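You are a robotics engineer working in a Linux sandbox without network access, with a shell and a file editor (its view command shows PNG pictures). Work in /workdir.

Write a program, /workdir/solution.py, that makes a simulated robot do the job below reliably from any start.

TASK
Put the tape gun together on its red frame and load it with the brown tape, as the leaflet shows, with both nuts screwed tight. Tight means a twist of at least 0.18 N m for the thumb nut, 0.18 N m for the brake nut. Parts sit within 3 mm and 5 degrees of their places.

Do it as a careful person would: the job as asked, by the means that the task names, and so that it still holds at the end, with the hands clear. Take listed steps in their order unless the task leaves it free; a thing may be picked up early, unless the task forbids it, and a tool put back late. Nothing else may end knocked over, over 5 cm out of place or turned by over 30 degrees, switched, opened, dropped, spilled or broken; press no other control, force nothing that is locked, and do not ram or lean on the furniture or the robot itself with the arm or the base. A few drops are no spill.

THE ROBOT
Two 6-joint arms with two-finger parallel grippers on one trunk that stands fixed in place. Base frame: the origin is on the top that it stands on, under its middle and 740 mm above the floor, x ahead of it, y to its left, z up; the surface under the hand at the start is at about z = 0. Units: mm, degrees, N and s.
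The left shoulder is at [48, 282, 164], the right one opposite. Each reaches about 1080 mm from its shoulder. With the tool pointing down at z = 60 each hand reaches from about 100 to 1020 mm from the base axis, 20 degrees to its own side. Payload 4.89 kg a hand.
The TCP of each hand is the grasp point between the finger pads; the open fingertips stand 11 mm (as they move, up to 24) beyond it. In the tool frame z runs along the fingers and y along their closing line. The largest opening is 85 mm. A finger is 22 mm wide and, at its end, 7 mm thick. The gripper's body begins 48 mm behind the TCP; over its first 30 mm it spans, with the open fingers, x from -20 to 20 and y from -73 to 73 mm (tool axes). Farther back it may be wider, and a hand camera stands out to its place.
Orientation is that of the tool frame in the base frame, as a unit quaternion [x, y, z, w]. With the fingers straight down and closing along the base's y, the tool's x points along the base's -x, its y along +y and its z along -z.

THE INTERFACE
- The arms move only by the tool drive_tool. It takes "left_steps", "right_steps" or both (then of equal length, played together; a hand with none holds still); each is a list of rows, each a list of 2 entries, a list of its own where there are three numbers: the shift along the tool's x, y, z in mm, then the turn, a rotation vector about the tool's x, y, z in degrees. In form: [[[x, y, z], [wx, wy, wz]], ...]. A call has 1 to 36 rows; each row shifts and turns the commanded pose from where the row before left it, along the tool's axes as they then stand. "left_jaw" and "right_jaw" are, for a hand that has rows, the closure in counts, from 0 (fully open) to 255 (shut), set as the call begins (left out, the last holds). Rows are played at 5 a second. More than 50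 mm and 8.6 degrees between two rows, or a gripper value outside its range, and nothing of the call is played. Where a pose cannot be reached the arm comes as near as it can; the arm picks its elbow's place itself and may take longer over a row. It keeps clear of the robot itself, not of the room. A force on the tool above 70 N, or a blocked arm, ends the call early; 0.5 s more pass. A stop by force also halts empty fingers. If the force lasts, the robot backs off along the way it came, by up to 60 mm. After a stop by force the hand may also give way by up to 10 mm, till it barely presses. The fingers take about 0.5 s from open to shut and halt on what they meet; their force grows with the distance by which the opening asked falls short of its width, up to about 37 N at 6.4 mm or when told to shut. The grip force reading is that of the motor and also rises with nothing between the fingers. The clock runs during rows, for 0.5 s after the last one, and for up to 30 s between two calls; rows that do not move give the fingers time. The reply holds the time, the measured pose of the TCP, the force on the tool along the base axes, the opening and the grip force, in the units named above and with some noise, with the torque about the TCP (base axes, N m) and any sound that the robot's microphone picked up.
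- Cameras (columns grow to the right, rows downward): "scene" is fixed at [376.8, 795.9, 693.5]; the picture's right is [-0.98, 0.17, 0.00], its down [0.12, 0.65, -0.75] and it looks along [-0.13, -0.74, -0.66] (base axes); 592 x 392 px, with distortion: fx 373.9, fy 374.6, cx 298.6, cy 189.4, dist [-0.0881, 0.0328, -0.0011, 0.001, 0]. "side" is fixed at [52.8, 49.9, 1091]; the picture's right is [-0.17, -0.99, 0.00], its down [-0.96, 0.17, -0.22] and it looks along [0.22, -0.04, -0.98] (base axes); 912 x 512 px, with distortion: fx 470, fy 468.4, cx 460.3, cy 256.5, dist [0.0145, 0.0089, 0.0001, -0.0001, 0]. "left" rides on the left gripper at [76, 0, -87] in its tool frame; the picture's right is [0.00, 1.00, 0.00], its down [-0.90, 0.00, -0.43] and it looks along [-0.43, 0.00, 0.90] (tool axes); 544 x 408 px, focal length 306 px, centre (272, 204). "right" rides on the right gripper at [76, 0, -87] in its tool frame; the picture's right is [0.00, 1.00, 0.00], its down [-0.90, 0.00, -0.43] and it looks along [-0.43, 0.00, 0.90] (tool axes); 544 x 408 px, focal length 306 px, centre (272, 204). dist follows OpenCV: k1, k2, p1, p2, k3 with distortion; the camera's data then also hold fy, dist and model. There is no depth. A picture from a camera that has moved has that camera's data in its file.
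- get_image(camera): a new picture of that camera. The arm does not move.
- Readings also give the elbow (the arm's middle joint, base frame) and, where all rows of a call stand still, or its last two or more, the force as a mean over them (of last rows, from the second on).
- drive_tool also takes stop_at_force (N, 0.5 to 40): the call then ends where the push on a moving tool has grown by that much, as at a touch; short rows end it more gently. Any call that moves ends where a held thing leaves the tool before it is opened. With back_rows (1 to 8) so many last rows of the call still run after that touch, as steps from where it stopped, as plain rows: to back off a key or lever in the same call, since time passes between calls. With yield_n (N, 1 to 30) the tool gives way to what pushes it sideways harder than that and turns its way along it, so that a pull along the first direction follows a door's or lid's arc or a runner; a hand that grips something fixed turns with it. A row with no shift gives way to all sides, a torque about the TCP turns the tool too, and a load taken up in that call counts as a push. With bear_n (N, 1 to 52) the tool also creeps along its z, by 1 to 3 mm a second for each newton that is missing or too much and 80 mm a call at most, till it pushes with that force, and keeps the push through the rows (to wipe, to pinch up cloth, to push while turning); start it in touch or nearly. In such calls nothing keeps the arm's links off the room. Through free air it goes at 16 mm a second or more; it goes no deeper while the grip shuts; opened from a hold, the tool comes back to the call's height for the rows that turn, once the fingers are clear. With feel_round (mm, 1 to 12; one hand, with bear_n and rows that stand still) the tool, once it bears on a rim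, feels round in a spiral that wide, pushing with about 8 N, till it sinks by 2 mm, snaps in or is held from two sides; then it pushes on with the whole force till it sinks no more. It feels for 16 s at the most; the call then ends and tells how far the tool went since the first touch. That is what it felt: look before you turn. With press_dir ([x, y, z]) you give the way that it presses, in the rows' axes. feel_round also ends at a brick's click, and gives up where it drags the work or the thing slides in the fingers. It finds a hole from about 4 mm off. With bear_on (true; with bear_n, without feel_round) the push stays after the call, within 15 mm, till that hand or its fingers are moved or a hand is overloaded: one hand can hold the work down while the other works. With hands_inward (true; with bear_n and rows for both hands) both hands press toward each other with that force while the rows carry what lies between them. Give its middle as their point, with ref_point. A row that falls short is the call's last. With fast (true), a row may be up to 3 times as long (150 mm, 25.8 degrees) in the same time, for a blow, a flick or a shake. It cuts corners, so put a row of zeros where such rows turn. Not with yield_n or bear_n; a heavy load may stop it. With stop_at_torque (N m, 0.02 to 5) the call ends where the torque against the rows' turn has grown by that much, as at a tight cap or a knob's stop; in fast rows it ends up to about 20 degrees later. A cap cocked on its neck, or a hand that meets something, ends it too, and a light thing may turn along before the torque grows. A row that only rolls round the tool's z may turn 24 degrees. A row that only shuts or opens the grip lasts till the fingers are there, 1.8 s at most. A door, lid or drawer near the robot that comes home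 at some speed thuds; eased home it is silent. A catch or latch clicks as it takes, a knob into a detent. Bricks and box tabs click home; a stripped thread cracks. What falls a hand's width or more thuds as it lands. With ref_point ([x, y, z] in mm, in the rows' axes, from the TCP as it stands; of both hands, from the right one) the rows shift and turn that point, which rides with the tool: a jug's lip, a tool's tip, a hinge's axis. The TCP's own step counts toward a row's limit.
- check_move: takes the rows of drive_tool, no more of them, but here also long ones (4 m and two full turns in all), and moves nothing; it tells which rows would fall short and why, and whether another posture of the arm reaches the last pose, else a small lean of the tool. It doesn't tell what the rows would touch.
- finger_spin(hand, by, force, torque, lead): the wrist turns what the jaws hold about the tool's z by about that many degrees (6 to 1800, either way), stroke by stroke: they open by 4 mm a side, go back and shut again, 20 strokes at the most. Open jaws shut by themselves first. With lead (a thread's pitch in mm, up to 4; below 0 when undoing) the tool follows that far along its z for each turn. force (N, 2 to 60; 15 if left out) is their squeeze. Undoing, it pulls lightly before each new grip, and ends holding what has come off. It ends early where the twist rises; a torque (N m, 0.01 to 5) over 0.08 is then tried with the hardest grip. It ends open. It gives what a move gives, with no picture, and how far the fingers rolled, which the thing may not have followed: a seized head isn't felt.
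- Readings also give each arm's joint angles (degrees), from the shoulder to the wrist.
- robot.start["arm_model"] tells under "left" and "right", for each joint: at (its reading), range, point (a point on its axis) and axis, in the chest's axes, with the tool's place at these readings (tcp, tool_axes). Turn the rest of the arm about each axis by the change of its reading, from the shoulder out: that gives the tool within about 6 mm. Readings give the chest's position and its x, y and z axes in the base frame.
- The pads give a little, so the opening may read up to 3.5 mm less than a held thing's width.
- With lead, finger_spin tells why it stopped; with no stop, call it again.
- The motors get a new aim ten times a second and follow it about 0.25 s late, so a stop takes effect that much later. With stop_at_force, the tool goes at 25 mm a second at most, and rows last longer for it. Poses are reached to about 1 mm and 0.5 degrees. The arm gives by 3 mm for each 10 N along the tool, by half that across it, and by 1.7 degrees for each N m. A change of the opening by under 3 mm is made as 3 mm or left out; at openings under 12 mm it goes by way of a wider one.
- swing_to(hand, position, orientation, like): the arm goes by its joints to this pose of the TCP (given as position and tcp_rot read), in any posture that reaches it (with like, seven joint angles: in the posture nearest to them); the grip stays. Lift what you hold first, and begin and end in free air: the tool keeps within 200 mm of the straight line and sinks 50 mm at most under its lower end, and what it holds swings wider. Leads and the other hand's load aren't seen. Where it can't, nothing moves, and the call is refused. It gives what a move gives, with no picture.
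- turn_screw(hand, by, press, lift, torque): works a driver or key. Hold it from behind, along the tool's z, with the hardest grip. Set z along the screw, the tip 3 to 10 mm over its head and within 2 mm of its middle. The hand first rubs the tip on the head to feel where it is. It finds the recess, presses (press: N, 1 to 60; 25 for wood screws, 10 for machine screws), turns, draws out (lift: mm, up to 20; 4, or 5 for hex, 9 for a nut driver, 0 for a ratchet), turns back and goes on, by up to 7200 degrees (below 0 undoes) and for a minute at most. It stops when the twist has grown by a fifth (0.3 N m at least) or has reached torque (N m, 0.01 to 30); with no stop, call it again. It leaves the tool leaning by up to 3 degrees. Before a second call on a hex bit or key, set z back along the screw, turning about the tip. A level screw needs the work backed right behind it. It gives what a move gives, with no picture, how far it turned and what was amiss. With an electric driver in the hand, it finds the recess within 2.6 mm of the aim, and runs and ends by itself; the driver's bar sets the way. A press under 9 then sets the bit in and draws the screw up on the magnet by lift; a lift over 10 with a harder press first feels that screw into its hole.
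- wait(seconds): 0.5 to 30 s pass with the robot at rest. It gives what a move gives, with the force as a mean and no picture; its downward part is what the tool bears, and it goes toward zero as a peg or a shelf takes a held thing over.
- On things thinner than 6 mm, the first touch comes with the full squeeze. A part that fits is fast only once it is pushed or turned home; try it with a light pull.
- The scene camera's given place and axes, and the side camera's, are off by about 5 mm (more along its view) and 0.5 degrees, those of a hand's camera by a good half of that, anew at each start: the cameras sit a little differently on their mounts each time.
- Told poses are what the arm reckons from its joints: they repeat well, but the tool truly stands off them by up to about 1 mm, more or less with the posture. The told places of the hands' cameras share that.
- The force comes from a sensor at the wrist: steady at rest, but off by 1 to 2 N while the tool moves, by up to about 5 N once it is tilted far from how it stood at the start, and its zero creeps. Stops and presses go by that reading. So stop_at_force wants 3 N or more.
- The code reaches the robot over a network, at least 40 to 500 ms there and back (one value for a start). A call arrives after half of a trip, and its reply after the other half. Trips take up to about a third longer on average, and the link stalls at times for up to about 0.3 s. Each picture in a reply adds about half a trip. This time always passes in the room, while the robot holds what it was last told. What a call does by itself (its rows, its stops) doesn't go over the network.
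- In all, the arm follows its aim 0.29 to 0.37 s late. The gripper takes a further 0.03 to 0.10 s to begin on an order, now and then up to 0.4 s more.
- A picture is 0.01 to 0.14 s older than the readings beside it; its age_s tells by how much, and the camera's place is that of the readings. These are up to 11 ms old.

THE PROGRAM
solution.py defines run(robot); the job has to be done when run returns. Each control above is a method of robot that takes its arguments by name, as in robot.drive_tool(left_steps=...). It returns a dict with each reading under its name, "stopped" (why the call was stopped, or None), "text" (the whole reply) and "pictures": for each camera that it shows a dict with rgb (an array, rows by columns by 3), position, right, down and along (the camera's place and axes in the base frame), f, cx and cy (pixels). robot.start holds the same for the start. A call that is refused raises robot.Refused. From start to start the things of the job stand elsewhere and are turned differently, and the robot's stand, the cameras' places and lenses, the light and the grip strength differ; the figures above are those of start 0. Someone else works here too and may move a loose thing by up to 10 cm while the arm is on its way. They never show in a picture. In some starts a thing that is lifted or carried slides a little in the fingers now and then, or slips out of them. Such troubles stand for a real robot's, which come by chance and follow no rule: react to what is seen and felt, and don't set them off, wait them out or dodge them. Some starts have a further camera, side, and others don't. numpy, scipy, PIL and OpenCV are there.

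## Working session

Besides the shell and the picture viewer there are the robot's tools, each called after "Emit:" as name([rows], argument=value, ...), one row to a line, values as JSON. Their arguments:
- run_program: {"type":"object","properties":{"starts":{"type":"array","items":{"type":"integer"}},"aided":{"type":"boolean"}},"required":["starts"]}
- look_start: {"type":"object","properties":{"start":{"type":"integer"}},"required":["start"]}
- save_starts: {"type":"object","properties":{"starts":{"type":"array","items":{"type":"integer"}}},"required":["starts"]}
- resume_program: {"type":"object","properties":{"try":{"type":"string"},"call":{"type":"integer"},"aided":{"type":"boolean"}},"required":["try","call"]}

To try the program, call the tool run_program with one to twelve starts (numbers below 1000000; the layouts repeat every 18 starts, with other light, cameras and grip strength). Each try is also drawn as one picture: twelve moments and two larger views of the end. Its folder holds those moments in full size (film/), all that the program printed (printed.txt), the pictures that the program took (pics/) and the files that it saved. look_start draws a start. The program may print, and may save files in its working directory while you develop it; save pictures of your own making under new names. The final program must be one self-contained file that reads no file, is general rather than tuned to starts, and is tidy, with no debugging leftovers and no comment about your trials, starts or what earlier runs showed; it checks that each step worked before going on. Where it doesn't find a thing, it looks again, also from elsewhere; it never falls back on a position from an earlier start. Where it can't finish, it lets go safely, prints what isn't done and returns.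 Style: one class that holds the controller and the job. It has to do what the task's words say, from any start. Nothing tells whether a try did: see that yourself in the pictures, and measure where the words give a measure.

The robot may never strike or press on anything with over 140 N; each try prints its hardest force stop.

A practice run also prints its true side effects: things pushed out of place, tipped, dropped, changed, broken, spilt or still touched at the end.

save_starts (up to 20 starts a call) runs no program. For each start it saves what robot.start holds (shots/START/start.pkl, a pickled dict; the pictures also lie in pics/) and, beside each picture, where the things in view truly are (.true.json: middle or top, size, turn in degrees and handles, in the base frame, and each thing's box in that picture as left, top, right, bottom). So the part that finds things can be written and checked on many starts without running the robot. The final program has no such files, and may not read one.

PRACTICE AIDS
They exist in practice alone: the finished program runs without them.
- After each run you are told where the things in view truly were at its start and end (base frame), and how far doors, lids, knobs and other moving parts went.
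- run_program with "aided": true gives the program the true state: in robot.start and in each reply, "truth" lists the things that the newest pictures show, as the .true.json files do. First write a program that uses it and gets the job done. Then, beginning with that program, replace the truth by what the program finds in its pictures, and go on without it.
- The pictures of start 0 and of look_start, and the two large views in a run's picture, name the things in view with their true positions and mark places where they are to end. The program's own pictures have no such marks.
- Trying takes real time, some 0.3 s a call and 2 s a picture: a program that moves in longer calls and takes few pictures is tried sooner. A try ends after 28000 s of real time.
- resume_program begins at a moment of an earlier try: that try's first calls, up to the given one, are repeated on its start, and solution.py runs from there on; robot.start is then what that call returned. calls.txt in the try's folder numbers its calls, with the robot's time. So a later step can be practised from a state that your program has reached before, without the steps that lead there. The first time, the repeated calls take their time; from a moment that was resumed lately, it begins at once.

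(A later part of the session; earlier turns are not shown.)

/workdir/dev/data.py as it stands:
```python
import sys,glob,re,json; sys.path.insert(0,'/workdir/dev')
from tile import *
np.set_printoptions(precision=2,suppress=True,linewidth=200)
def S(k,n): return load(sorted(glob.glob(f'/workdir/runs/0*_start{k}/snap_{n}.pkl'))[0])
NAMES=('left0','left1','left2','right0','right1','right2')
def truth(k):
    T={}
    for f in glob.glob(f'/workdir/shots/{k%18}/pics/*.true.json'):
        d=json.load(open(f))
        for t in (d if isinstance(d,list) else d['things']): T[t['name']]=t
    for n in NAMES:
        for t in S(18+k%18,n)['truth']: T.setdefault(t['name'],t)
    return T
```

```bash
cd /workdir; cat dev/g.py dev/arm.py dev/parts.py
```

```text
import itertools

import cv2
import numpy as np
from scipy.spatial.transform import Rotation


def rigid(place=(0, 0, 0), turn=(0, 0, 0)):
    """A pose as a 4 x 4 matrix, from a place (mm) and a rotation vector (degrees)."""
    pose = np.eye(4)
    pose[:3, :3] = cv2.Rodrigues(np.radians(np.asarray(turn, float)))[0]
    pose[:3, 3] = place
    return pose


def upright(x, y, z=0.0, yaw=0.0):
    return rigid((x, y, z), (0, 0, yaw))


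def inverse(pose):
    result = np.eye(4)
    result[:3, :3] = pose[:3, :3].T
    result[:3, 3] = -pose[:3, :3].T @ pose[:3, 3]
    return result


def carry(pose, points):
    return np.asarray(points, float) @ pose[:3, :3].T + pose[:3, 3]


def turn_of(pose):
    return Rotation.from_matrix(pose[:3, :3]).as_rotvec(degrees=True)


def yaw_of(pose):
    return float(np.degrees(np.arctan2(pose[1, 0] - pose[0, 1], pose[0, 0] + pose[1, 1])))


def tilt_of(pose):
    return float(np.degrees(np.arccos(np.clip(pose[2, 2], -1, 1))))


def raised(pose, height):
    return rigid((0, 0, height)) @ pose


def apart(pose, other):
    """The distance (mm) and the angle (degrees) between two poses."""
    step = inverse(pose) @ other
    return np.linalg.norm(step[:3, 3]), np.linalg.norm(turn_of(step))


def eased(rows):
    """Shares of a way for a move that starts and ends gently and is no faster than one of so many even rows."""
    shares = np.linspace(0, 1, int(1.5 * rows) + 2)[1:]
    return shares ** 2 * (3 - 2 * shares)


def straight(start, end, step, gently=True):
    """Poses along the line between two poses, at most `step` mm apart."""
    way, (distance, angle) = inverse(start) @ end, apart(start, end)
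    rows = max(distance / step, angle / 5)
    shares = eased(rows) if gently else np.linspace(0, 1, int(rows) + 2)[1:]
    return [start @ rigid(share * way[:3, 3], share * turn_of(way)) for share in shares]


def unit(vectors):
    return vectors / (np.linalg.norm(vectors, axis=-1, keepdims=True) + 1e-12)


def circle(radius, x=0.0, y=0.0, corners=36):
    angles = np.arange(corners) * 2 * np.pi / corners
    radius = radius * (1 + (np.pi / corners) ** 2 / 3)
    return np.stack([x + radius * np.cos(angles), y + radius * np.sin(angles)], 1)


def box(x0, x1, y0, y1):
    return np.array([[x0, y0], [x1, y0], [x1, y1], [x0, y1]], float)


def rounded(corners, radii):
    """An anticlockwise convex outline with its corners rounded off."""
    corners, outline = np.asarray(corners, float), []
    for corner, before, after, radius in zip(corners, np.roll(corners, 1, 0), np.roll(corners, -1, 0), radii):
        back, ahead = unit(before - corner), unit(after - corner)
        half = np.arccos(back @ ahead) / 2
        centre = corner + unit(back + ahead) * radius / np.sin(half)
        angles = np.arctan2(back[0], -back[1]) + np.linspace(0, np.pi - 2 * half, 5)
        outline.append(centre + radius * np.c_[np.cos(angles), np.sin(angles)])
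    return np.concatenate(outline)


def loft(*rings, use='tsb'):
    """A convex solid through anticlockwise (outline, height) rings; `use` names its edges: top, side, bottom."""
    levels = [np.c_[outline, np.full(len(outline), float(height))] for outline, height in rings]
    up = np.tile([0.0, 0.0, 1.0], (len(levels[0]), 1))
    bands = [unit(np.cross(np.roll(low, -1, 0) - low, high - low)) for low, high in zip(levels, levels[1:])]
    faces = [-up, *bands, up]
    rims = [(level, np.roll(level, -1, 0), faces[k], faces[k + 1]) for k, level in enumerate(levels)]
    edges = {'b': rims[:1], 't': rims[1:],
             's': [(levels[k], levels[k + 1], band, np.roll(band, 1, 0)) for k, band in enumerate(bands)]}
    corners, normals = np.concatenate(levels), np.concatenate([*bands, up[:1], -up[:1]])
    return {'corners': corners, 'normals': normals, 'offsets': (normals @ corners.T).max(1),
            'edges': [np.stack(group, 1) for key in use for group in edges[key]]}


def prism(outline, low, high, use='tsb'):
    return loft((outline, low), (outline, high), use=use)


def mark(outline, height, facing=1.0):
    """The rim of a hole in a level face."""
    points = np.c_[outline, np.full(len(outline), height)]
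    normal = np.tile([0.0, 0.0, facing], (len(points), 1))
    return {'edges': [np.stack([points, np.roll(points, -1, 0), normal, 0 * normal], 1)]}


def model(*pieces, spacing=2.0, counts=None):
    """Points along the pieces' edges, each with its direction and the normals of its two faces."""
    edges = np.concatenate([e for piece in pieces for e in piece['edges']])
    if counts is None:
        counts = np.maximum(1, np.round(np.linalg.norm(edges[:, 1] - edges[:, 0], axis=1) / spacing)).astype(int)
    share = np.concatenate([(np.arange(n) + 0.5) / n for n in counts])[:, None]
    start, end, face_a, face_b = np.repeat(edges, counts, 0).transpose(1, 0, 2)
    solids = [piece for piece in pieces if 'normals' in piece]
    corners = np.concatenate([solid['corners'] for solid in solids])
    centre = (corners.min(0) + corners.max(0)) / 2
    return {'points': start + share * (end - start), 'along': unit(end - start), 'face_a': face_a, 'face_b': face_b,
            'sharp': (face_a * face_b).sum(1) < 0.8, 'solids': solids, 'corners': corners, 'centre': centre,
            'radius': np.linalg.norm(corners - centre, axis=1).max(), 'counts': counts}


def shape_gaps(shape, pose, balls):
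    """The gap from each ball (x, y, z, radius) to a shape, or 40 mm if it is wider."""
    centres, gaps = carry(inverse(pose), balls[..., :3]), np.full(balls.shape[:-1], 40.0)
    near = np.linalg.norm(centres - shape['centre'], axis=-1) - balls[..., 3] < shape['radius'] + 40
    outside = [(centres[near] @ solid['normals'].T - solid['offsets']).max(1) for solid in shape['solids']]
    gaps[near] = np.minimum(np.min(outside, 0) - balls[near][:, 3], 40)
    return gaps


def hidden(solids, points, eye, grow=-0.15):
    """Which of the points one of the solids hides from the eye."""
    result = np.zeros(len(points), bool)
    for solid in solids:
        start = solid['normals'] @ eye - solid['offsets'] - grow
        end = points @ solid['normals'].T - solid['offsets'] - grow
        crossing = start / np.where(np.abs(start - end) < 1e-9, 1e-9, start - end)
        enter = np.where((start > 0) & (end <= 0), crossing, 0).max(1)
        leave = np.where((start <= 0) & (end > 0), crossing, 1).min(1)
        result |= ~((start > 0) & (end > 0)).any(1) & (enter < leave)
    return result


def project(view, points):
    """Pixels of points given in the camera's frame."""
    return view['centre'] + view['focal'] * points[..., :2] / np.maximum(points[..., 2:], 1.0)


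def visible_edges(shape, seen_at, view, covers=()):
    """Indices of a shape's edge points that show; poses are given in the camera's frame."""
    eye = inverse(seen_at)[:3, 3]
    sight = unit(eye - shape['points'])
    front_a, front_b = (sight * shape['face_a']).sum(1) > 0, (sight * shape['face_b']).sum(1) > 0
    index = np.flatnonzero((front_a != front_b) | (front_a & shape['sharp']))
    local = carry(seen_at, shape['points'][index])
    pixels = project(view, local)
    height, width = view['image'].shape[:2]
    keep = (local[:, 2] > 20) & (pixels > 4).all(1) & (pixels < (width - 5, height - 5)).all(1)
    keep &= ~hidden(shape['solids'], shape['points'][index], eye) | ~shape['face_b'][index].any(1)
    for solids, pose in covers:
        keep &= ~hidden(solids, carry(inverse(pose), local), inverse(pose)[:3, 3], grow=0.7)
    return index[keep]


def find_edges(view, pixels, tangents, reach):
    """For each point, the normal, the way along it to the likeliest edge (px) and that edge's strength."""
    normals = np.stack([tangents[:, 1], -tangents[:, 0]], 1)
    steps = np.arange(-reach - 1.5, reach + 1.51, 0.5)
    line = pixels[:, None] + steps[None, :, None] * normals[:, None]
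    profile = sum(cv2.remap(view['image'], (line + side * tangents[:, None]).astype(np.float32), None,
                            cv2.INTER_CUBIC, borderMode=cv2.BORDER_REPLICATE) for side in (-1, 0, 1)) / 3
    slope = np.linalg.norm((profile[:, 2:] - profile[:, :-2]).reshape(len(pixels), len(steps) - 2, -1), axis=2)
    middle, before, after = slope[:, 1:-1], slope[:, :-2], slope[:, 2:]
    steps = steps[2:-2]
    worth = np.where((middle >= before) & (middle > after), np.sqrt(middle), 0) * np.exp(-0.8 * (steps / reach) ** 2)
    best = np.arange(len(pixels)), worth.argmax(1)
    bend = np.minimum(before[best] - 2 * middle[best] + after[best], -1e-6)
    shift = steps[best[1]] + 0.25 * np.clip((before[best] - after[best]) / bend, -1, 1)
    return normals, shift, np.where(worth[best] > 0, middle[best], 0)


# ---------------------------------------------------------------- the arms' kinematics and bulk

SIDE = {'left': 1, 'right': -1}
OTHER = {'left': 'right', 'right': 'left'}
SHOULDER_Z, UPPER_ARM, FOREARM, WRIST_OFFSET, WRIST_LINK, WRIST_TO_TCP = 164.0, 425.0, 392.0, 134.0, 100.0, 242.0
FIRST_HAND_BALL = 34
POINTING_DOWN = np.diag([-1.0, 1.0, -1.0, 1.0])
CAMERA_MOUNT = rigid((76, 0, -86.8), (0, -25.48, 0)) @ rigid(turn=(0, 0, 90))
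MAST = np.array([[0, 0, 0, 0, 0, 30, 48], [-50, 0, 92, 38, 0, 92, 30], [0, 0, 100, -150, 0, 820, 24],
                 [-130, -30, 860, -130, 30, 860, 75]], float)


def fingertip(opening):
    """How far the fingertips stand beyond the TCP."""
    return 24 - 61.4 * (1 - np.sqrt(1 - ((opening / 2 - 7.2) / 57.15) ** 2))


def finger_solids(opening):
    """The gripper as it hides things from its own camera, in the tool's frame."""
    half, tip = opening / 2, fingertip(opening)
    solids = [prism(box(-20, 20, -42, 42), -100, -48)]
    for side in (-1, 1):
        def span(x, near, far):
            return box(-x, x, *sorted((side * near, side * far)))
        solids += [prism(span(11.3, half, half + 8), tip - 38, tip), prism(span(9, half + 7, half + 13), tip - 38, tip - 5),
                   loft((span(20, 4, 74), -90), (span(19, half - 1, half + 36), tip - 36))]
    return solids


def hand_balls(opening):
    """The gripper and its camera as balls (x, y, z, radius) in the tool's frame."""
    half, tip = opening / 2, fingertip(opening)
    balls = [(0, 0, -100, 42), (0, 0, -135, 42), (81, 0, -99, 25), (52, 0, -118, 14), (-42, 0, -102, 24)]
    for side in (-1, 1):
        balls += [(0, side * 16, -68, 22)]
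        for x in (-8, 8):
            balls += [(x, side * (half + 3.5), tip - 3.5, 3.7), (1.3 * x, side * (half + 10), tip - 45, 10),
                      (x, side * (half + 26), tip - 53, 9), (1.3 * x, side * (57 + half / 5), -66 - half / 2, 11)]
            balls += [(0.75 * x, side * (half + 6.5), tip - back, 6) for back in (11, 20, 29)]
    return np.array(balls)


def tool_poses(base, side, stances):
    """Tool poses of stances: heading and reach from the arm's base, height, roll and pitch of the tool."""
    heading, reach, height, roll, pitch = np.atleast_2d(stances).T
    cos, sin = np.cos(np.radians(heading)), np.sin(np.radians(heading))
    poses = np.tile(np.eye(4), (len(heading), 1, 1))
    poses[:, :3, :3] = Rotation.from_euler('ZY', np.c_[heading + roll, 180 + pitch], degrees=True).as_matrix()
    poses[:, :3, 3] = np.c_[base[0] + reach * cos + side * WRIST_OFFSET * sin,
                            base[1] + reach * sin - side * WRIST_OFFSET * cos, height]
    return poses


def stance_of(base, side, pose):
    """The stance nearest to a tool pose whose fingers close along a level line."""
    away = pose[:2, 3] - base
    reach = np.sqrt(max(away @ away - WRIST_OFFSET ** 2, 1.0))
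    heading = np.degrees(np.arctan2(away[1], away[0]) + side * np.arctan2(WRIST_OFFSET, reach))
    yaw = np.degrees(np.arctan2(-pose[0, 1], pose[1, 1]))
    pitch = np.degrees(np.arctan2(pose[2, 0], -pose[2, 2]))
    return np.array([heading, reach, pose[2, 3], (yaw - heading + 180) % 360 - 180, pitch])


def skeleton(base, side, poses):
    """An arm's links as capsules (start, end, radius) at each tool pose, and the room left in its joints (degrees)."""
    axis = poses[:, :3, 2]
    wrist = poses[:, :3, 3] - WRIST_TO_TCP * axis
    foot, up = np.tile(np.r_[base, 0.0], (len(poses), 1)), np.array([0.0, 0.0, 1.0])
    away = (wrist - foot)[:, :2]
    distance = np.linalg.norm(away, axis=1)
    heading = np.arctan2(away[:, 1], away[:, 0]) + side * np.arcsin(np.minimum(WRIST_OFFSET / distance, 1))
    out = np.c_[np.cos(heading), np.sin(heading), 0 * heading]
    inward = side * np.cross(out, up)
    link = unit(np.cross(axis, -side * inward))
    knuckle = wrist - WRIST_LINK * link
    shoulder = foot + SHOULDER_Z * up
    ahead, above = ((knuckle - shoulder) * out).sum(1), knuckle[:, 2] - SHOULDER_Z
    bend = np.arccos(np.clip((ahead ** 2 + above ** 2 - UPPER_ARM ** 2 - FOREARM ** 2) / (2 * UPPER_ARM * FOREARM), -1, 1))
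    lean = np.arctan2(ahead, above) - np.arctan2(FOREARM * np.sin(bend), UPPER_ARM + FOREARM * np.cos(bend))
    elbow = shoulder + UPPER_ARM * (np.sin(lean)[:, None] * out + np.cos(lean)[:, None] * up)
    roll = np.arctan2((np.cross(link, poses[:, :3, 0]) * axis).sum(1), -(link * poses[:, :3, 0]).sum(1))
    room = np.min([172 - np.degrees(np.abs(roll)), np.degrees(bend) - 16, 160 - np.degrees(bend), distance - 160,
                   55 - np.degrees(np.abs(np.arcsin((axis * inward).sum(1))))], 0)
    links = [(foot, shoulder, 66), (shoulder, shoulder + 150 * inward, 62),
             (shoulder + 138 * inward, elbow + 138 * inward, 52), (elbow + 150 * inward, elbow + 10 * inward, 62),
             (elbow + 7 * inward, knuckle - 127 * inward, 42), (knuckle - 137 * inward, knuckle, 42),
             (knuckle - 12 * link, wrist, 42), (wrist - 12 * axis, wrist + 100 * axis, 42)]
    return np.stack([np.c_[a, b, np.full(len(poses), r)] for a, b, r in links], 1), room


def arm_balls(links, poses, hand):
    """Balls that fill the links from the shoulder outward, followed by the hand's balls."""
    balls = []
    for link, count in zip(links.transpose(1, 0, 2)[1:], (3, 8, 3, 9, 4, 3, 4)):
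        share = np.linspace(0, 1, count)[None, :, None]
        centres = link[:, None, :3] * (1 - share) + link[:, None, 3:6] * share
        balls.append(np.concatenate([centres, np.broadcast_to(link[:, None, 6:], (len(poses), count, 1))], 2))
    centres = hand[:, :3] @ poses[:, :3, :3].transpose(0, 2, 1) + poses[:, None, :3, 3]
    balls.append(np.concatenate([centres, np.broadcast_to(hand[:, 3:], (len(poses), len(hand), 1))], 2))
    return np.concatenate(balls, 1)


def capsule_gaps(balls, capsules):
    """Gaps between balls (poses, n, 4) and capsules (poses or 1, m, 7), as (poses, n, m)."""
    start, span = capsules[:, None, :, :3], (capsules[..., 3:6] - capsules[..., :3])[:, None]
    offset = balls[:, :, None, :3] - start
    share = np.clip((offset * span).sum(-1) / ((span * span).sum(-1) + 1e-9), 0, 1)
    return np.linalg.norm(offset - share[..., None] * span, axis=-1) - balls[:, :, None, 3] - capsules[:, None, :, 6]


def arm_capsules(base, side, pose):
    """A whole arm at a tool pose as capsules."""
    hand = [np.r_[carry(pose, [start, end]).ravel(), radius]
            for start, end, radius in (((0, 0, -95), (0, 0, -35), 70), ((40, 0, -105), (81, 0, -99), 27))]
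    return np.concatenate([skeleton(base, side, pose[None])[0][0], hand])


def capsule_balls(capsules):
    share = np.linspace(0, 1, 9)[:, None, None]
    return (capsules[:, [0, 1, 2, 6]] * (1 - share) + capsules[:, 3:] * share).reshape(-1, 4)


def stance_path(base, side, corners, step):
    """Tool poses through stances, about `step` mm apart, slowing at each corner."""
    stances = []
    for start, end in zip(corners, corners[1:]):
        heading, reach, height, roll, pitch = change = end - start
        distance = np.linalg.norm([np.radians(heading) * (max(start[1], end[1]) + 60), reach, height])
        rows = max(distance / step, max(abs(heading + roll) + abs(pitch), abs(heading)) * 5.5 / step)
        stances += [start + share * change for share in eased(rows)] if rows > 0.02 or not stances else []
    return tool_poses(base, side, stances)


# ---------------------------------------------------------------- the parts, each in its own frame, standing on z = 0

def bore(radius, height, x=0.0, sunk=0.0):
    """Both rims of a hole through a part, `sunk` below its faces."""
    rim = circle(radius, x, corners=20)
    return {'edges': mark(rim, height - sunk)['edges'] + mark(rim, sunk, -1.0)['edges']}


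def nut(knob, boss, hole):
    return model(prism(circle(knob), 5.4, 16), prism(circle(boss, corners=24), 0, 5.4, use='sb'), bore(hole, 16), spacing=1.5)


def pin(x, y, radius, top, taper, tip):
    return loft((circle(radius, x, y, 16), 16), (circle(radius, x, y, 16), top - taper), (circle(tip, x, y, 16), top), use='ts')


def tube(inner, outer, height):
    inside, outside = circle(inner, corners=16), circle(outer, corners=16)
    staves = [prism([inside[k - 1], outside[k - 1], outside[k], inside[k]], 0, height, use='') for k in range(16)]
    return [*staves, {'edges': prism(circle(outer, corners=60), 0, height)['edges']}, mark(circle(inner), height)]


def rib(x, y):
    return loft((box(-x, x, -y, y), 3), (box(-x, x, -y, y), 44), (box(-min(x, 33.2), min(x, 33.2), -min(y, 33.2), min(y, 33.2)), 51), use='ts')


PLATE = rounded([(-87, -16), (41, -16), (69, 54), (53, 103.8), (5, 99.8), (-87, 20)], (8.7, 7.8, 18.5, 19.7, 18.8, 8.5))
FRAME = model(prism(PLATE, 12, 15.8, use='t'), prism(box(-12, 36, -12, 12), 16, 23.7, use='t'),
              loft((box(-77, -69, -4, 4), 16), (box(-77, -69, -4, 4), 61.7), (box(-75.4, -70.6, -2.4, 2.4), 66), use='ts'),
              pin(-40, 0, 3, 76, 4.3, 2.1), pin(0, 0, 3, 86, 1, 2), pin(24, 0, 3, 76, 4.3, 2.1), pin(35, 70, 4, 92, 1, 3))
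BOARD = box(-109, 91, -37, 123)

SHAPES = {
    'frame': FRAME,
    'board': model(prism(BOARD, 0, 12, use='t')),
    'rest': model(prism(box(-64.5, -52.5, -25, 25), 0, 12), prism(box(5.5, 17.5, -25, 25), 0, 12)),
    'leaflet': model(loft((box(-210, 210, 0, 193), 0), (box(-210, 210, 188, 193), 265)), spacing=8),
    'wiper flap': model(prism(box(-8, 8, -8, 8), 0, 51), mark(box(-4.4, 4.4, -4.4, 4.4), 51), mark(box(-4.4, 4.4, -4.4, 4.4), 0, -1.0),
                        prism(box(-1.5, 1.5, 8, 30), 2, 50, use='tb'),
                        prism([(-1.5, 30), (1.5, 30), (-6.1, 52.2), (-9, 50.9)], 2, 50)),
    'pressure roller': model(prism(circle(13.95), 0, 51), bore(5, 51), bore(3.5, 51, sunk=1.5)),
    'pistol grip': model(prism(box(-10.8, 34.7, -12, 12), 0, 44), bore(3.7, 44), bore(3.7, 44, 24),
                         prism([(-5.2, -11.5), (17.6, -119), (50.3, -114), (46, -70), (30.5, -11.5)], 1.5, 31.5)),
    'cheek bar': model(prism(box(-85, 38, -14, 14), 0, 4), bore(3.6, 4, -40), bore(3.6, 4), bore(3.6, 4, 24)),
    'thumb nut': nut(13.72, 8.2, 3.55),
    'tape hub': model(prism(circle(42, corners=48), 0, 3, use='tb'), prism(circle(11), 3, 52, use='ts'), bore(6.5, 52),
                      rib(37.4, 1.95), rib(1.95, 37.4)),
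    'parcel tape': model(*tube(38, 49, 48), mark(circle(41), 48), spacing=3),
    'brake disc': model(prism(circle(16), 0, 10), bore(5.8, 10), bore(4.5, 10, sunk=1.4), spacing=1.5),
    'brake nut': nut(17.62, 10, 4.55),
}

# In the leaflet's order. seat: the part's place on the frame; pin: the height of what it goes onto; repeat: the turn after
# which it looks the same; grasp: x, y, height of the fingertips, closing direction and width; lead: its thread's pitch.
ROUND = 15
PARTS = {
    'wiper flap': dict(colour='blue', seat=(-73, 0, 16), pin=66, repeat=360, grasp=(0, 0, 22, 0, 16)),
    'pressure roller': dict(colour='black', seat=(-40, 0, 16), pin=76, repeat=ROUND, grasp=(0, 0, 22, 0, 28)),
    'pistol grip': dict(colour='black', seat=(0, 0, 24), pin=86, repeat=360, grasp=(21, -48, 6, 12.5, 39)),
    'cheek bar': dict(colour='red', seat=(0, 0, 68), pin=86, repeat=360, grasp=(-22, 0, -7, 90, 28)),
    'thumb nut': dict(colour='black', seat=(0, 0, 72), pin=86, repeat=ROUND, grasp=(0, 0, 4, 0, 28), lead=1.0),
    'tape hub': dict(colour='white', seat=(35, 70, 16), pin=92, repeat=90, grasp=(0, 0, 26, 45, 27)),
    'parcel tape': dict(colour='brown', seat=(35, 70, 19), pin=92, repeat=ROUND, grasp=(43.4, 0, 31, 0, 11.5)),
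    'brake disc': dict(colour='yellow', seat=(35, 70, 68), pin=92, repeat=ROUND, grasp=(0, 0, 1.5, 0, 32)),
    'brake nut': dict(colour='green', seat=(35, 70, 78), pin=92, repeat=ROUND, grasp=(0, 0, 4, 0, 36), lead=1.25),
}
COLOURS = {'frame': 'red', 'board': 'brown', 'rest': 'brown', **{name: part['colour'] for name, part in PARTS.items()}}
LEAFLET_FRONT = [(box(-210, 210, 0, 50), 1), (box(-210, 210, -14, -2), -0.5), (box(210, 240, 0, 25), -0.4), (box(-240, -210, 0, 25), -0.4)]


def grasp_pose(name, flip, pitch):
    """The tool's pose in a part's frame."""
    x, y, tips, direction, width = PARTS[name]['grasp']
    lean = np.sin(np.radians(pitch))
    pads = upright(x, y, tips + 5 * abs(lean), direction - 90 + flip) @ POINTING_DOWN @ rigid(turn=(0, pitch, 0))
    return pads @ rigid((6 * np.sign(lean), 0, -fingertip(width)))


def turn_toward(pose, other):
    """The turn about a pose's own z that brings it nearest to another."""
    return upright(0, 0, 0, yaw_of(inverse(pose) @ other))


def nearest_twin(name, pose, like):
    """Of the poses in which a part looks the same, the one nearest to `like`."""
    repeat, yaw = PARTS[name]['repeat'], yaw_of(inverse(pose) @ like)
    return pose @ upright(0, 0, 0, yaw if repeat == ROUND else repeat * round(yaw / repeat))
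```

```bash
cd /workdir; cat dev/vision.py dev/log.py dev/lib.py /tmp/w.py
```

```text
# ---------------------------------------------------------------- finding things by colour and outline

TINTS = {'red': (0.92, -0.1), 'blue': (-0.38, 0.43), 'brown': (0.28, -0.39), 'yellow': (0.28, -1.12),
         'green': (-0.42, -0.33), 'white': (0.05, -0.08)}
CELL = 4.0
MAP = np.dstack(np.meshgrid(np.arange(-100, 1000, CELL), np.arange(-900, 900, CELL), indexing='ij'))


def ground(view, pixels, height=0.0):
    """Where the sight lines of pixels meet a level plane."""
    camera, flat = view['camera'], (pixels - view['centre']) / view['focal']
    rays = flat @ camera[:3, :2].T + camera[:3, 2]
    return camera[:3, 3] + rays * (height - camera[2, 3]) / np.minimum(rays[..., 2:], -0.05)


def open_ground(view, things, balls, edges):
    """The pixels whose sight lines reach the table within its edges, past the things and the balls."""
    height, width = view['image'].shape[:2]
    grid = np.stack(np.meshgrid(np.arange(1.5, width, 4), np.arange(1.5, height, 4)), -1)
    points, eye = ground(view, grid.reshape(-1, 2)), view['camera'][:3, 3]
    centres = balls[:, :3] - eye
    blocked = (unit(points - eye) @ centres.T > np.sqrt(np.maximum((centres ** 2).sum(1) - balls[:, 3] ** 2, 1))).any(1)
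    for axis, sign, distance, _ in edges:
        blocked |= sign * points[:, axis] > distance - 8
    for solids, pose in things:
        blocked |= hidden(solids, carry(inverse(pose), points), carry(inverse(pose), eye), grow=2.0)
    return cv2.resize((~blocked).reshape(grid.shape[:2]).astype(np.float32), (width, height)) > 0.9


def colours(view, bench):
    """How well each pixel shows each colour, measured against the table top, which fills most of `bench`."""
    red, green, blue = np.log(cv2.GaussianBlur(view['rgb'].astype(np.float32), (0, 0), 1.0) + 4).transpose(2, 0, 1)
    look = np.dstack([(red + green + blue) / 3, red - green, blue - green])
    coarse, chosen = look[2::4, 2::4], bench[2::4, 2::4]
    coolness = coarse[..., 2] - coarse[..., 1]
    grey = chosen & (np.abs(coarse[..., 1:]).max(2) < 0.3)
    if not grey.any():
        grey = ~grey
    look -= np.median(coarse[grey & (coolness >= np.median(coolness[grey]))], 0)
    weight = (chosen & (np.abs(coarse) < (0.45, 0.045, 0.045)).all(2)).astype(np.float32)[..., None]
    local = cv2.GaussianBlur(weight * coarse, (0, 0), 7) / (cv2.GaussianBlur(weight, (0, 0), 7)[..., None] + 0.02)
    light, tint = np.split(look - cv2.resize(local, look.shape[1::-1]), [1], 2)
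    found = {name: np.clip(2 - 3 * np.linalg.norm(tint - shade, axis=2) / np.hypot(*shade), 0, 1).astype(np.float32)
             for name, shade in TINTS.items()}
    found['white'] *= light[..., 0] > -0.6
    found['black'] = np.clip((-0.25 - light[..., 0]) / 0.25, 0, 1) * (np.linalg.norm(tint, axis=2) < 0.18)
    found['any'] = np.clip(np.linalg.norm(look[..., 1:], axis=2) / 0.03 - 1, 0, 1)
    found['look'] = look
    return found


def from_above(view, colour, height=0.0):
    """One of a view's colours on the grid MAP at a height, and where on the grid it is seen."""
    points = np.dstack([MAP, np.full(MAP.shape[:2], height)])
    pixels = project(view, carry(inverse(view['camera']), points)).astype(np.float32)
    return [cv2.remap(layer.astype(np.float32), pixels, None, cv2.INTER_NEAREST) for layer in (view['colours'][colour], view['free'])]


def best_place(views, colour, height, regions, merge):
    """The upright pose at which weighted outlines best cover a colour at a height, merged over the views, and its score."""
    maps, seen = np.array([from_above(view, colour, height) for view in views]).transpose(1, 0, 2, 3)
    shown, best = merge(np.ma.masked_array(maps, seen == 0), axis=0).filled(0.5).astype(np.float32), []
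    for yaw in range(-180, 180, 3):
        kernel = np.zeros((141, 141), np.float32)
        for outline, weight in regions:
            corners = outline @ upright(0, 0, 0, yaw)[:2, :2].T / CELL + 70
            mask = cv2.fillConvexPoly(0 * kernel, np.round(corners[:, ::-1] * 8).astype(np.int32), 1, shift=3)
            kernel += weight * mask / mask.sum()
        scores = cv2.filter2D(shown, -1, kernel, borderType=cv2.BORDER_REPLICATE)
        best.append((float(scores.max()), *MAP.reshape(-1, 2)[scores.argmax()], yaw))
    score, x, y, yaw = max(best)
    return upright(x, y, 0, yaw), score


def table_edge(views, axis, sign, beyond):
    """How far the table reaches along sign * axis, past `beyond`, and whether a wall stands there rather than green floor."""
    looks, seen = (np.moveaxis(np.array(layers), 1 + axis, 0)[::sign] for layers in zip(*(from_above(view, 'look') for view in views)))
    places, both = sign * np.moveaxis(MAP[..., axis], axis, 0)[::sign, 0], (seen[3:] * seen[:-3])[..., None]
    steps = (np.clip((looks[3:] - looks[:-3]) * (1, 4, 4), -0.3, 0.3) * both).sum((1, 2)) / (both.sum((1, 2)) + 60)
    edge = np.argmax(np.linalg.norm(steps, axis=1) * (places[:-3] > beyond))
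    outside = looks[edge + 6:edge + 25][seen[edge + 6:edge + 25] > 0]
    return places[edge], len(outside) == 0 or np.percentile(outside[:, 1], 25) > -0.006


def silhouette(view, shape, pose, margin=7):
    """The window of the picture round a shape, the shape's mask in it and its whole area (px)."""
    local = [carry(inverse(view['camera']) @ pose, solid['corners']) for solid in shape['solids']]
    outlines = [np.clip(project(view, corners), -3000, 3000) for corners in local]
    points, size = np.concatenate(outlines), view['image'].shape[1::-1]
    low = np.clip(points.min(0) - margin, 0, size).astype(int)
    high = np.clip(points.max(0) + margin, low, size).astype(int)
    mask = np.zeros((high - low)[::-1], np.uint8)
    for outline in outlines if mask.size else ():
        cv2.fillConvexPoly(mask, cv2.convexHull(np.round((outline - low) * 8).astype(np.int32)), 1, shift=3)
    framed = ((points >= 0) & (points < size)).all(1).mean()
    return (slice(low[1], high[1]), slice(low[0], high[0])), mask, max(mask.sum(), 1) / max(framed, 0.05)


def contrast(view, shape, pose, colour):
    """How much more a shape's silhouette shows its colour than its surround does, and the share of it in sight."""
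    window, mask, area = silhouette(view, shape, pose)
    inside = (mask > 0) & view['free'][window]
    if inside.sum() < 20:
        return 0.0, 0.0
    around = (cv2.dilate(mask, np.ones((13, 13))) > cv2.dilate(mask, np.ones((3, 3)))) & view['free'][window]
    shown = view['colours'][colour][window]
    return float(shown[inside].mean() - shown[around].sum() / max(around.sum(), 1)), float(inside.sum() / area)


def blobs(view, colour):
    """The middle and area (px) of each patch of a colour."""
    mask = ((view['colours'][colour] > 0.5) & view['free']).astype(np.uint8)
    mask = cv2.morphologyEx(cv2.morphologyEx(mask, cv2.MORPH_CLOSE, np.ones((3, 3))), cv2.MORPH_OPEN, np.ones((3, 3)))
    _, _, stats, middles = cv2.connectedComponentsWithStats(mask)
    return [(middle, area) for middle, area in zip(middles[1:], stats[1:, 4]) if area > 40]


def cover_blob(view, shape, attitude, middle, area):
    """The pose with this attitude at which the shape's visible silhouette is centred on a blob, if their sizes agree."""
    centre = carry(attitude, shape['centre'])
    target = ground(view, middle, centre[2])
    pose = rigid(target - centre) @ attitude
    for _ in range(3):
        window, mask, _ = silhouette(view, shape, pose)
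        rows, columns = np.nonzero(mask & view['free'][window])
        if not 0.25 * area < len(rows) < 4 * area:
            return None
        shift = target - ground(view, np.array([columns.mean() + window[1].start, rows.mean() + window[0].start]), centre[2])
        pose = rigid(shift) @ pose
        if np.linalg.norm(shift) < 3:
            break
    return pose


def edge_maps(rgb):
    """How well each pixel shows a sharp edge, for eight directions of its normal; soft shadows count for little."""
    light = np.log(rgb.astype(np.float32) + 10)
    fine, coarse = ([cv2.Sobel(cv2.GaussianBlur(light, (0, 0), blur), -1, *order, scale=1 / 8) for order in ((1, 0), (0, 1))]
                    for blur in (0.8, 2.5))
    slopes = np.array([[np.abs(x * cos + y * sin).mean(2) for x, y in (fine, coarse)]
                       for cos, sin in circle(1, corners=16)[:8].astype(np.float32)])
    sharp = slopes[:, 0] - slopes[:, 1] - 0.5 * np.roll(slopes[:, 0], 4, 0)
    return np.array([cv2.GaussianBlur(cv2.dilate(np.clip(layer / 0.035, 0, 1), np.ones((3, 3))), (0, 0), 0.8) for layer in sharp])


def edge_scores(view, shape, pose, shifts, covers=()):
    """How well a shape's edges lie on the picture's when shifted by each of the shifts (px), and how many points tell."""
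    seen_at = inverse(view['camera']) @ pose
    index = visible_edges(shape, seen_at, view, covers)
    pixels = project(view, carry(seen_at, shape['points'][index]))
    tangents = project(view, carry(seen_at, shape['points'][index] + shape['along'][index])) - pixels
    direction = np.round(np.arctan2(tangents[:, 1], tangents[:, 0]) * 8 / np.pi + 4).astype(int) % 8
    columns, rows = np.clip(np.round(pixels + shifts[:, None]), 0, np.array(view['free'].shape[::-1]) - 1).astype(int).T
    weight = np.linalg.norm(tangents, axis=1) * view['free'][rows, columns].T
    return (view['edges'][direction[:, None], rows, columns].T * weight).sum(1) / (weight.sum(1) + 8), weight.sum(1)


def slide_onto_edges(view, shape, pose, reach):
    """The pose, moved over the table by up to `reach` px, at which a shape best lies on the picture's edges, and its score."""
    shifts = np.dstack(np.meshgrid(*[np.linspace(-reach, reach, 17)] * 2)).reshape(-1, 2)
    scores, lengths = edge_scores(view, shape, pose, shifts)
    scores = scores * np.sqrt(lengths / (lengths.max() + 1e-9))
    centre = carry(pose, shape['centre'])
    pixel = project(view, carry(inverse(view['camera']), centre))
    return rigid(ground(view, pixel + shifts[scores.argmax()], centre[2]) - centre) @ pose, scores.max()


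def fit(scenes, spread, reaches):
    """Parameters, near zero by `spread`, at which scenes(parameters) best lies on its pictures' edges, and the share matched.

    A scene is a view, a shape, its pose in the camera's frame and the things that may cover it."""
    spread = np.asarray(spread, float)
    values, matched = np.zeros(len(spread)), 0.0
    for reach in reaches:
        sightings = []
        for view, shape, pose, covers in scenes(values):
            index = visible_edges(shape, pose, view, covers)
            if len(index) < 4:
                sightings.append((index[:0], np.zeros((0, 2)), np.zeros(0), np.zeros(0)))
                continue
            points = shape['points'][index]
            pixels = project(view, carry(pose, points))
            tangents = unit(project(view, carry(pose, points + 0.1 * shape['along'][index])) - pixels)
            normals, shift, strength = find_edges(view, pixels, tangents, reach)
            sightings.append((index, normals, (pixels * normals).sum(1) + shift, np.clip((strength - 0.02) / 0.12, 0, 1)))

        def misses(at):
            return np.concatenate([(project(view, carry(pose, shape['points'][index])) * normals).sum(1) - edge
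                                   for (view, shape, pose, _), (index, normals, edge, _) in zip(scenes(at), sightings)])

        trust, miss = np.concatenate([sighting[3] for sighting in sightings]), misses(values)
        if len(miss) < 12:
            return values, 0.0
        slopes = np.stack([(misses(values + 0.01 * axis) - miss) / 0.01 for axis in np.eye(len(values))], 1)
        step = 0 * values
        for _ in range(8):
            weight = trust / (1 + (4 * (miss + slopes @ step) / reach) ** 2) ** 2 / 0.27
            step = -np.linalg.solve(slopes.T @ (slopes * weight[:, None]) + np.diag(spread ** -2),
                                    slopes.T @ (weight * miss) + values / spread ** 2)
        values = values + step
        matched = float(np.mean((np.abs(miss + slopes @ step) < 0.7) & (trust > 0.1)))
    return values, matched

# ---- development wrapper
import pickle as _pk, time as _tm
np.set_printoptions(precision=1,suppress=True,linewidth=200)
_OFF={'wiper flap':(1,-21.8),'pistol grip':(-20.5,54),'cheek bar':(23.5,0),'tape gun frame':(9,-43.3),'leaflet':(0,-96.5)}
_LOG=open('log.txt','w')
def _f(a):
    if isinstance(a,np.ndarray) and a.shape==(4,4): return '<%.1f %.1f %.1f y%.1f t%.1f>'%(*a[:3,3],yaw_of(a) if a[2,2]>-.3 else np.degrees(np.arctan2(-a[0,1],a[1,1])),min(tilt_of(a),180-tilt_of(a)) if a[2,2]<-.3 else tilt_of(a))
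    if isinstance(a,dict): return 'view' if 'rgb' in a else '{'+' '.join(f'{k}:{_f(v)}' for k,v in a.items() if k!='stations')+'}'
    if isinstance(a,(list,tuple)): return f'[{len(a)}]' if len(a)>6 or (isinstance(a,list) and len(a)>2) else '('+' '.join(_f(x) for x in a)+')'
    if isinstance(a,(float,np.floating)): return '%.2f'%a
    if isinstance(a,np.ndarray) and a.size>8: return f'arr{a.shape}'
    return str(a)
class _Spy:
    def __init__(s,r): s.r=r; s.start=r.start; s.Refused=r.Refused; s.n=0; s.truth=None; s.t=0
    def __getattr__(s,k):
        def call(**a):
            q=getattr(s.r,k)(**a); s.n+=1; s.t=q.get('time',s.t)
            if k=='get_image': s.truth=q.get('truth')
            extra=[l for l in q['text'].split('\n') if l.startswith(('heard','stopped','fingers rolled')) or 'short' in l]
            if extra:
                h='left' if 'left_steps' in a or a.get('hand')=='left' else 'right'
                _w(f"   ! {k} {h} {q.get(h+'_position')} F{q.get(h+'_force')} w{q.get(h+'_grip_width')} "+' / '.join(extra).replace("; the commanded pose now lies on the row's line, as far along as the tool got","").replace("the force on the tool changed by as much as was asked","touch")[:200])
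            return q
        return call
def _w(t): _LOG.write(f'{_J.robot.n:4d} {_J.robot.t:5.0f} {t}\n'); _LOG.flush()
_depth=[0]
def _wrap(name,pre=False):
    fn=getattr(TapeGunJob,name)
    def g(s,*a,**k):
        head='  '*_depth[0]+name+' '+' '.join(_f(x) for x in a)
        if pre: _w(head+' ...')
        _depth[0]+=1
        try: r=fn(s,*a,**k)
        except Exception as e: _w(head+f' RAISED {e}'); raise
        finally: _depth[0]-=1
        if not pre or r is not None: _w(head+' -> '+_f(r))
        return r
    setattr(TapeGunJob,name,g)
for _n in ('install','approach','pick_up','put_on_pin','put_down','screw_down','recover','search','calibrate','inspect'): _wrap(_n,True)
for _n in ('choose','lower','find','best_fit','sight'): _wrap(_n)
_look=TapeGunJob.look; _cnt=[0]
def _l(s,h):
    v=_look(s,h); _cnt[0]+=1; v['n']=_cnt[0]
    _pk.dump(dict(view={k:v[k] for k in v if k not in('image','edges','colours','free')},places=dict(s.places),load=dict(s.load),mount=dict(s.mount),edges=s.edges,done=list(s.done),truth=s.robot.truth,reply={k:x for k,x in s.reply.items() if k not in('pictures','text','truth')}),open(f'v{_cnt[0]:03d}.pkl','wb'))
    _w('  '*_depth[0]+f'look v{_cnt[0]:03d} {h} {_f(v["tool"])} w{s.opening(h)}'); return v
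TapeGunJob.look=_l
_cl=TapeGunJob.check_load
def _c(s,h,v):
    a=s.load[h][1]; r=_cl(s,h,v); b=s.load[h][1]; c=SHAPES[s.load[h][0]]['centre']
    _w('  '*_depth[0]+f'  in hand {s.load[h][0]}: shift {carry(b,c)-carry(a,c)} turn {turn_of(b@inverse(a))}'); return r
TapeGunJob.check_load=_c
def run(robot):
    global _J
    _J=TapeGunJob(_Spy(robot)); t=_tm.process_time()
    try: _J.run()
    finally: _w('end'); print('done',len(_J.done),'time',_J.robot.t,'cpu',round(_tm.process_time()-t))

_cal=TapeGunJob.calibrate
def _cc(s,h,v):
    _cal(s,h,v); m=inverse(CAMERA_MOUNT)@s.mount[h]; _w(f'mount {h} {m[:3,3]} {turn_of(m)*10} frame {_f(s.places["frame"])}')
TapeGunJob.calibrate=_cc
import sys; sys.path.insert(0,'/workdir/dev')
from data import *
exec(''.join(open('/workdir/dev/'+f).read() for f in ('g.py','arm.py','parts.py','vision.py','job.py')))
TT=load('/workdir/dev/truth.pkl')
OFF={'wiper flap':(1,-21.8),'pistol grip':(-20.5,54),'cheek bar':(23.5,0),'tape gun frame':(9,-43.3),'leaflet':(0,-96.5)}
def tpose(t): 
    if t['name']=='rib rest': return upright(*t['centre'][:2],0,t['yaw']+90)
    return upright(*t['centre'][:2],12 if t['name']=='cheek bar' else 0,t['yaw'])@upright(*OFF.get(t['name'],(0,0)))
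def mkview(d):
    C=np.eye(4); U,_,Vt=np.linalg.svd(np.array([d['right'],d['down'],d['along']]).T); C[:3,:3]=U@Vt; C[:3,3]=d['position']
    return dict(rgb=d['rgb'],image=cv2.GaussianBlur(d['rgb'].astype(np.float32),(0,0),0.6)/50,focal=d['f'],centre=np.array([d['cx'],d['cy']])-.5,camera=C)
def sil(v,shape,pose):
    m=np.zeros(v['rgb'].shape[:2],np.uint8)
    for s in shape['solids']:
        px=project(v,carry(inverse(v['camera'])@pose,s['corners']))
        cv2.fillConvexPoly(m,cv2.convexHull(np.round(px*8).astype(np.int32)),1,shift=3)
    return m
BASE={h:np.array([60.,420.*SIDE[h]]) for h in SIDE}
def qpose(p):
    T=np.eye(4); T[:3,:3]=Rotation.from_quat(p[1]).as_matrix(); T[:3,3]=p[0]; return T
PAL={'red':(255,0,0),'blue':(0,0,255),'brown':(160,90,20),'yellow':(255,255,0),'green':(0,255,0),'white':(255,255,255),'black':(255,0,255)}
def paint(v):
    o=sum(v['colours'][c][...,None]*np.array(PAL[c]) for c in PAL); o=np.clip(o,0,255)
    o=np.where(v['free'][...,None],o,v['rgb']*.8); return o.astype(np.uint8)[::-1,::-1]
def overlay(v,items,size=None,pad=12,gam=.5):
    """items: (shape, world pose, covers); returns a picture with the visible edge points"""
    P=[]
    for sh,pose,cov in items:
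        at=inverse(v['camera'])@pose; P.append(project(v,carry(at,sh['points'][visible_edges(sh,at,v,cov)])))
    im=(255*(v['rgb']/255.)**gam).astype(np.uint8)
    if size and len(P[0]):
        lo,hi=P[0].min(0)-pad,P[0].max(0)+pad; s=size/(hi-lo).max(); lo=(lo+hi)/2-size/s/2
        im=cv2.warpAffine(im,np.array([[s,0,-lo[0]*s],[0,s,-lo[1]*s]]),(size,size),flags=cv2.INTER_CUBIC); P=[(p-lo)*s for p in P]
    elif size: im=cv2.resize(im,(size,size))
    for p,c in zip(P,[(0,255,0),(255,255,0),(0,255,255),(255,0,255)]*5):
        for q in p: cv2.circle(im,tuple(np.round(q*8).astype(int).tolist()),8 if size else 3,c,-1,cv2.LINE_AA,3)
    return im[::-1,::-1].copy()
MC0={'left':CAMERA_MOUNT@rigid([-2.08,1.31,3.68],[.07,-.36,-.1]),'right':CAMERA_MOUNT@rigid([-.28,-.25,-3.51],[-.06,-.1,-.2])}
def calview(d,h,M=MC0):
    v=mkview(d); v['tool']=v['camera']@inverse(CAMERA_MOUNT); v['tool'][:3,3]=d['pose'][h][0]; v['camera']=v['tool']@M[h]; v['hand']=h; return v

class Stub:
    class Refused(Exception): pass
    def __init__(s):
        s.start={'arm_model':{h:{'point':[[*BASE[h],0]]} for h in SIDE}}
        for h in SIDE: s.start.update({h+'_position':[390,286*SIDE[h],450],h+'_tcp_rot':[0,1,0,0],h+'_grip_width':85})
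    def wait(s,**k): return s.r
    def get_image(s,camera): return {'pictures':{camera:s.d}}
def see(job,d,h):
    s=job.robot; s.d=d; s.r={}
    for g in SIDE: s.r.update({g+'_position':d['pose'][g][0],g+'_tcp_rot':d['pose'][g][1],g+'_grip_width':d['width']})
    return job.look(h)
import sys; sys.path.insert(0,'/workdir/dev')
from lib import *
def restore(run,n):
    d=load(glob.glob(f'/workdir/runs/{run}*/v{int(n):03d}.pkl')[0]); j=TapeGunJob(Stub())
    j.places,j.load,j.mount,j.edges,j.done,j.reply=d['places'],d['load'],d['mount'],d['edges'],d['done'],d['reply']
    j.aim={h:j.tool(h) for h in SIDE}
    v=d['view']; v['image']=cv2.GaussianBlur(v['rgb'].astype(np.float32),(0,0),0.6)/50; v['edges']=edge_maps(v['rgb']); j.truth={t['name']:t for t in d['truth'] or []}
    return j,j.read(v)
def items(j,v):
    L=[(n,v['tool']@h) for n,h in j.load.values()]+[(n,p) for n,p in j.places.items() if n not in('leaflet','board','rest')]
    return [(SHAPES[n],p,j.covers(v,n)) for n,p in L]
if __name__=='__main__':
    mode,cols=sys.argv[1],int(sys.argv[2]); out=[]
    for a in sys.argv[3:]:
        if ':' in a: run,a=a.split(':')
        j,v=restore(run,a)
        im=overlay(v,[]) if mode=='raw' else overlay(v,items(j,v)) if mode=='full' else overlay(v,items(j,v)[:1],400,45)
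        cv2.putText(im,a,(4,16),0,.6,(255,255,0),1); out.append(im)
    tile(out,cols,'/workdir/pics/a.png')
```

```bash
cd /workdir; sed -n 225,342p dev/job.py
```

```text
        return moved(values), matched

    def score(self, name, views, pose):
        """How well the views show a part at a pose, by its colour and by its edges: about 1.7 at best."""
        shape, total, weight = SHAPES[name], 0.0, 0.1
        for view in views:
            colour, share = contrast(view, shape, pose, COLOURS[name])
            if share:
                total += share * (colour + edge_scores(view, shape, pose, np.zeros((1, 2)))[0][0])
                weight += share
        return float(total / weight)

    def attitudes(self, name):
        """The ways in which a part may lie on the table."""
        repeat = PARTS[name]['repeat']
        heights = (12, 0) if name == 'cheek bar' else (0,)
        return [upright(0, 0, height, yaw) for height in heights for yaw in range(0, repeat, 15)]

    def is_vacant(self, name, pose):
        """Whether a part at this pose would be on the table and take up no other thing's room."""
        middle = np.r_[carry(pose, SHAPES[name]['centre']), 0.0]
        return (all(sign * middle[axis] < distance for axis, sign, distance, _ in self.edges) and
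                all(shape_gaps(SHAPES[other], place, middle[None])[0] > 1 for other, place in self.places.items() if other != name))

    def find(self, name, views):
        """The likeliest pose of a loose part in the views and its score, which is about 1.7 at best."""
        shape, views, guesses = SHAPES[name], [self.unmasked(view, name) for view in views], []
        for view in views:
            for middle, area in blobs(view, COLOURS[name]):
                poses = [cover_blob(view, shape, attitude, middle, area) for attitude in self.attitudes(name)]
                slid = [slide_onto_edges(view, shape, pose, 16) for pose in poses if pose is not None and self.is_vacant(name, pose)]
                guesses += [pose for pose, _ in sorted(slid, key=lambda item: -item[1])[:4]]
        distinct = []
        for pose in sorted(guesses, key=lambda pose: -self.score(name, views, pose)):
            if len(distinct) < 5 and all(np.abs(carry(pose - other, shape['corners'])).max() > 6 for other in distinct):
                distinct.append(pose)
        return self.best_fit(name, views, distinct, ON_TABLE)

    def best_fit(self, name, views, guesses, spread):
        poses = [self.refine(name, views, pose, spread)[0] for pose in guesses]
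        return max(((pose, self.score(name, views, pose)) for pose in poses), key=lambda item: item[1], default=(None, 0.0))

    def viewpoints(self, hand, point, distance):
        """Clear tool poses from which a hand's camera shows a point, in the order of their roll."""
        behind = rigid((distance * 0.225 - 76, 0, 87 - distance * 0.975))
        poses = np.array([upright(*point, yaw) @ POINTING_DOWN @ rigid(turn=(0, pitch, 0)) @ behind
                          for yaw in range(-180, 180, 20) for pitch in (0, 22, -15)])
        links, room, balls = self.bulk(hand, poses, 85)
        poses = poses[(self.room(hand, links, room, balls) > 15) & (self.gaps(balls) > 20)]
        return sorted(poses, key=lambda pose: stance_of(self.base[hand], SIDE[hand], pose)[3])

    def look_from(self, hand, pose):
        self.make_room(hand, [pose])
        self.travel(hand, pose)
        return self.look(hand)

    def outlooks(self, stances):
        """Views of the table from each of the stances that the hands can get to."""
        for hand, side in SIDE.items():
            for pose in tool_poses(self.base[hand], side, stances * (side, 1, 1, side, 1)):
                try:
                    if self.room(hand, *self.bulk(hand, pose[None], 85))[0] > 0:
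                        yield self.look_from(hand, pose)
                except RuntimeError:
                    continue

    # ------------------------------------------------------------ getting to know the table

    def survey(self):
        for hand in SIDE:
            self.travel(hand, tool_poses(self.base[hand], SIDE[hand], HOME)[0])
        views = []
        for stances in np.split(OUTLOOKS, 2):
            views += self.outlooks(stances)
            frame, score = best_place(views, 'red', 16, [(PLATE, 1), (BOARD, -1)], np.ma.mean)
            if score > 0.35:
                break
        else:
            raise RuntimeError('the red frame is nowhere to be seen')
        leaflet, score = best_place(views, 'any', 0, LEAFLET_FRONT, np.ma.min)
        if score > 0.55:
            self.places['leaflet'] = leaflet
        views = [self.read(view) for view in views]
        self.edges = [(axis, sign, *table_edge(views, axis, sign, sign * frame[axis, 3] + 150))
                      for axis, sign in ((0, 1), (1, 1), (1, -1))] + [(0, -1, 50, False)]
        self.places['frame'] = self.places['board'] = self.refine('frame', views, frame, ON_TABLE, (8, 6, 4, 3, 2))[0]
        for hand in reversed(SIDE):
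            self.calibrate(hand, [view for view in views if view['hand'] == hand])
        views = [self.read(view) for view in views]
        for name in sorted(PARTS, key=lambda name: -SHAPES[name]['radius']):
            pose, score = self.find(name, views)
            if score > FOUND:
                self.note(name, pose)

    def calibrate(self, hand, far_views):
        """Finds how a hand's camera sits on its mount, from views of the bare frame from several sides."""
        poses, views = self.viewpoints(hand, carry(self.places['frame'], (-10, 30, 45)), 240), list(far_views)
        self.make_room(hand, poses)
        for k in np.linspace(0, len(poses) - 1, 5).round().astype(int):
            try:
                self.travel(hand, poses[k])
                views.append(self.look(hand))
            except RuntimeError:
                continue
        frame = self.places['frame']

        def scenes(values):
            mount, place = CAMERA_MOUNT @ rigid(values[:3], values[3:6]), frame @ upright(*values[6:10])
            return [(view, FRAME, inverse(rigid(sway) @ view['tool'] @ mount) @ place, [(view['fingers'], inverse(mount))])
                    for view, sway in zip(views, values[10:].reshape(-1, 3))]

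        spread = [3, 3, 4, 0.4, 0.4, 0.4, 5, 5, 0.1, 2] + [0.3] * 3 * len(views)
        values, matched = fit(scenes, spread, (10, 8, 6, 4, 3, 2, 1.5, 1.5))
        if matched < 0.4:
            raise RuntimeError(f'the {hand} camera does not show the frame well enough')
        self.mount[hand] = CAMERA_MOUNT @ rigid(values[:3], values[3:6])
        self.places['frame'] = self.places['board'] = frame @ upright(*values[6:10])
```

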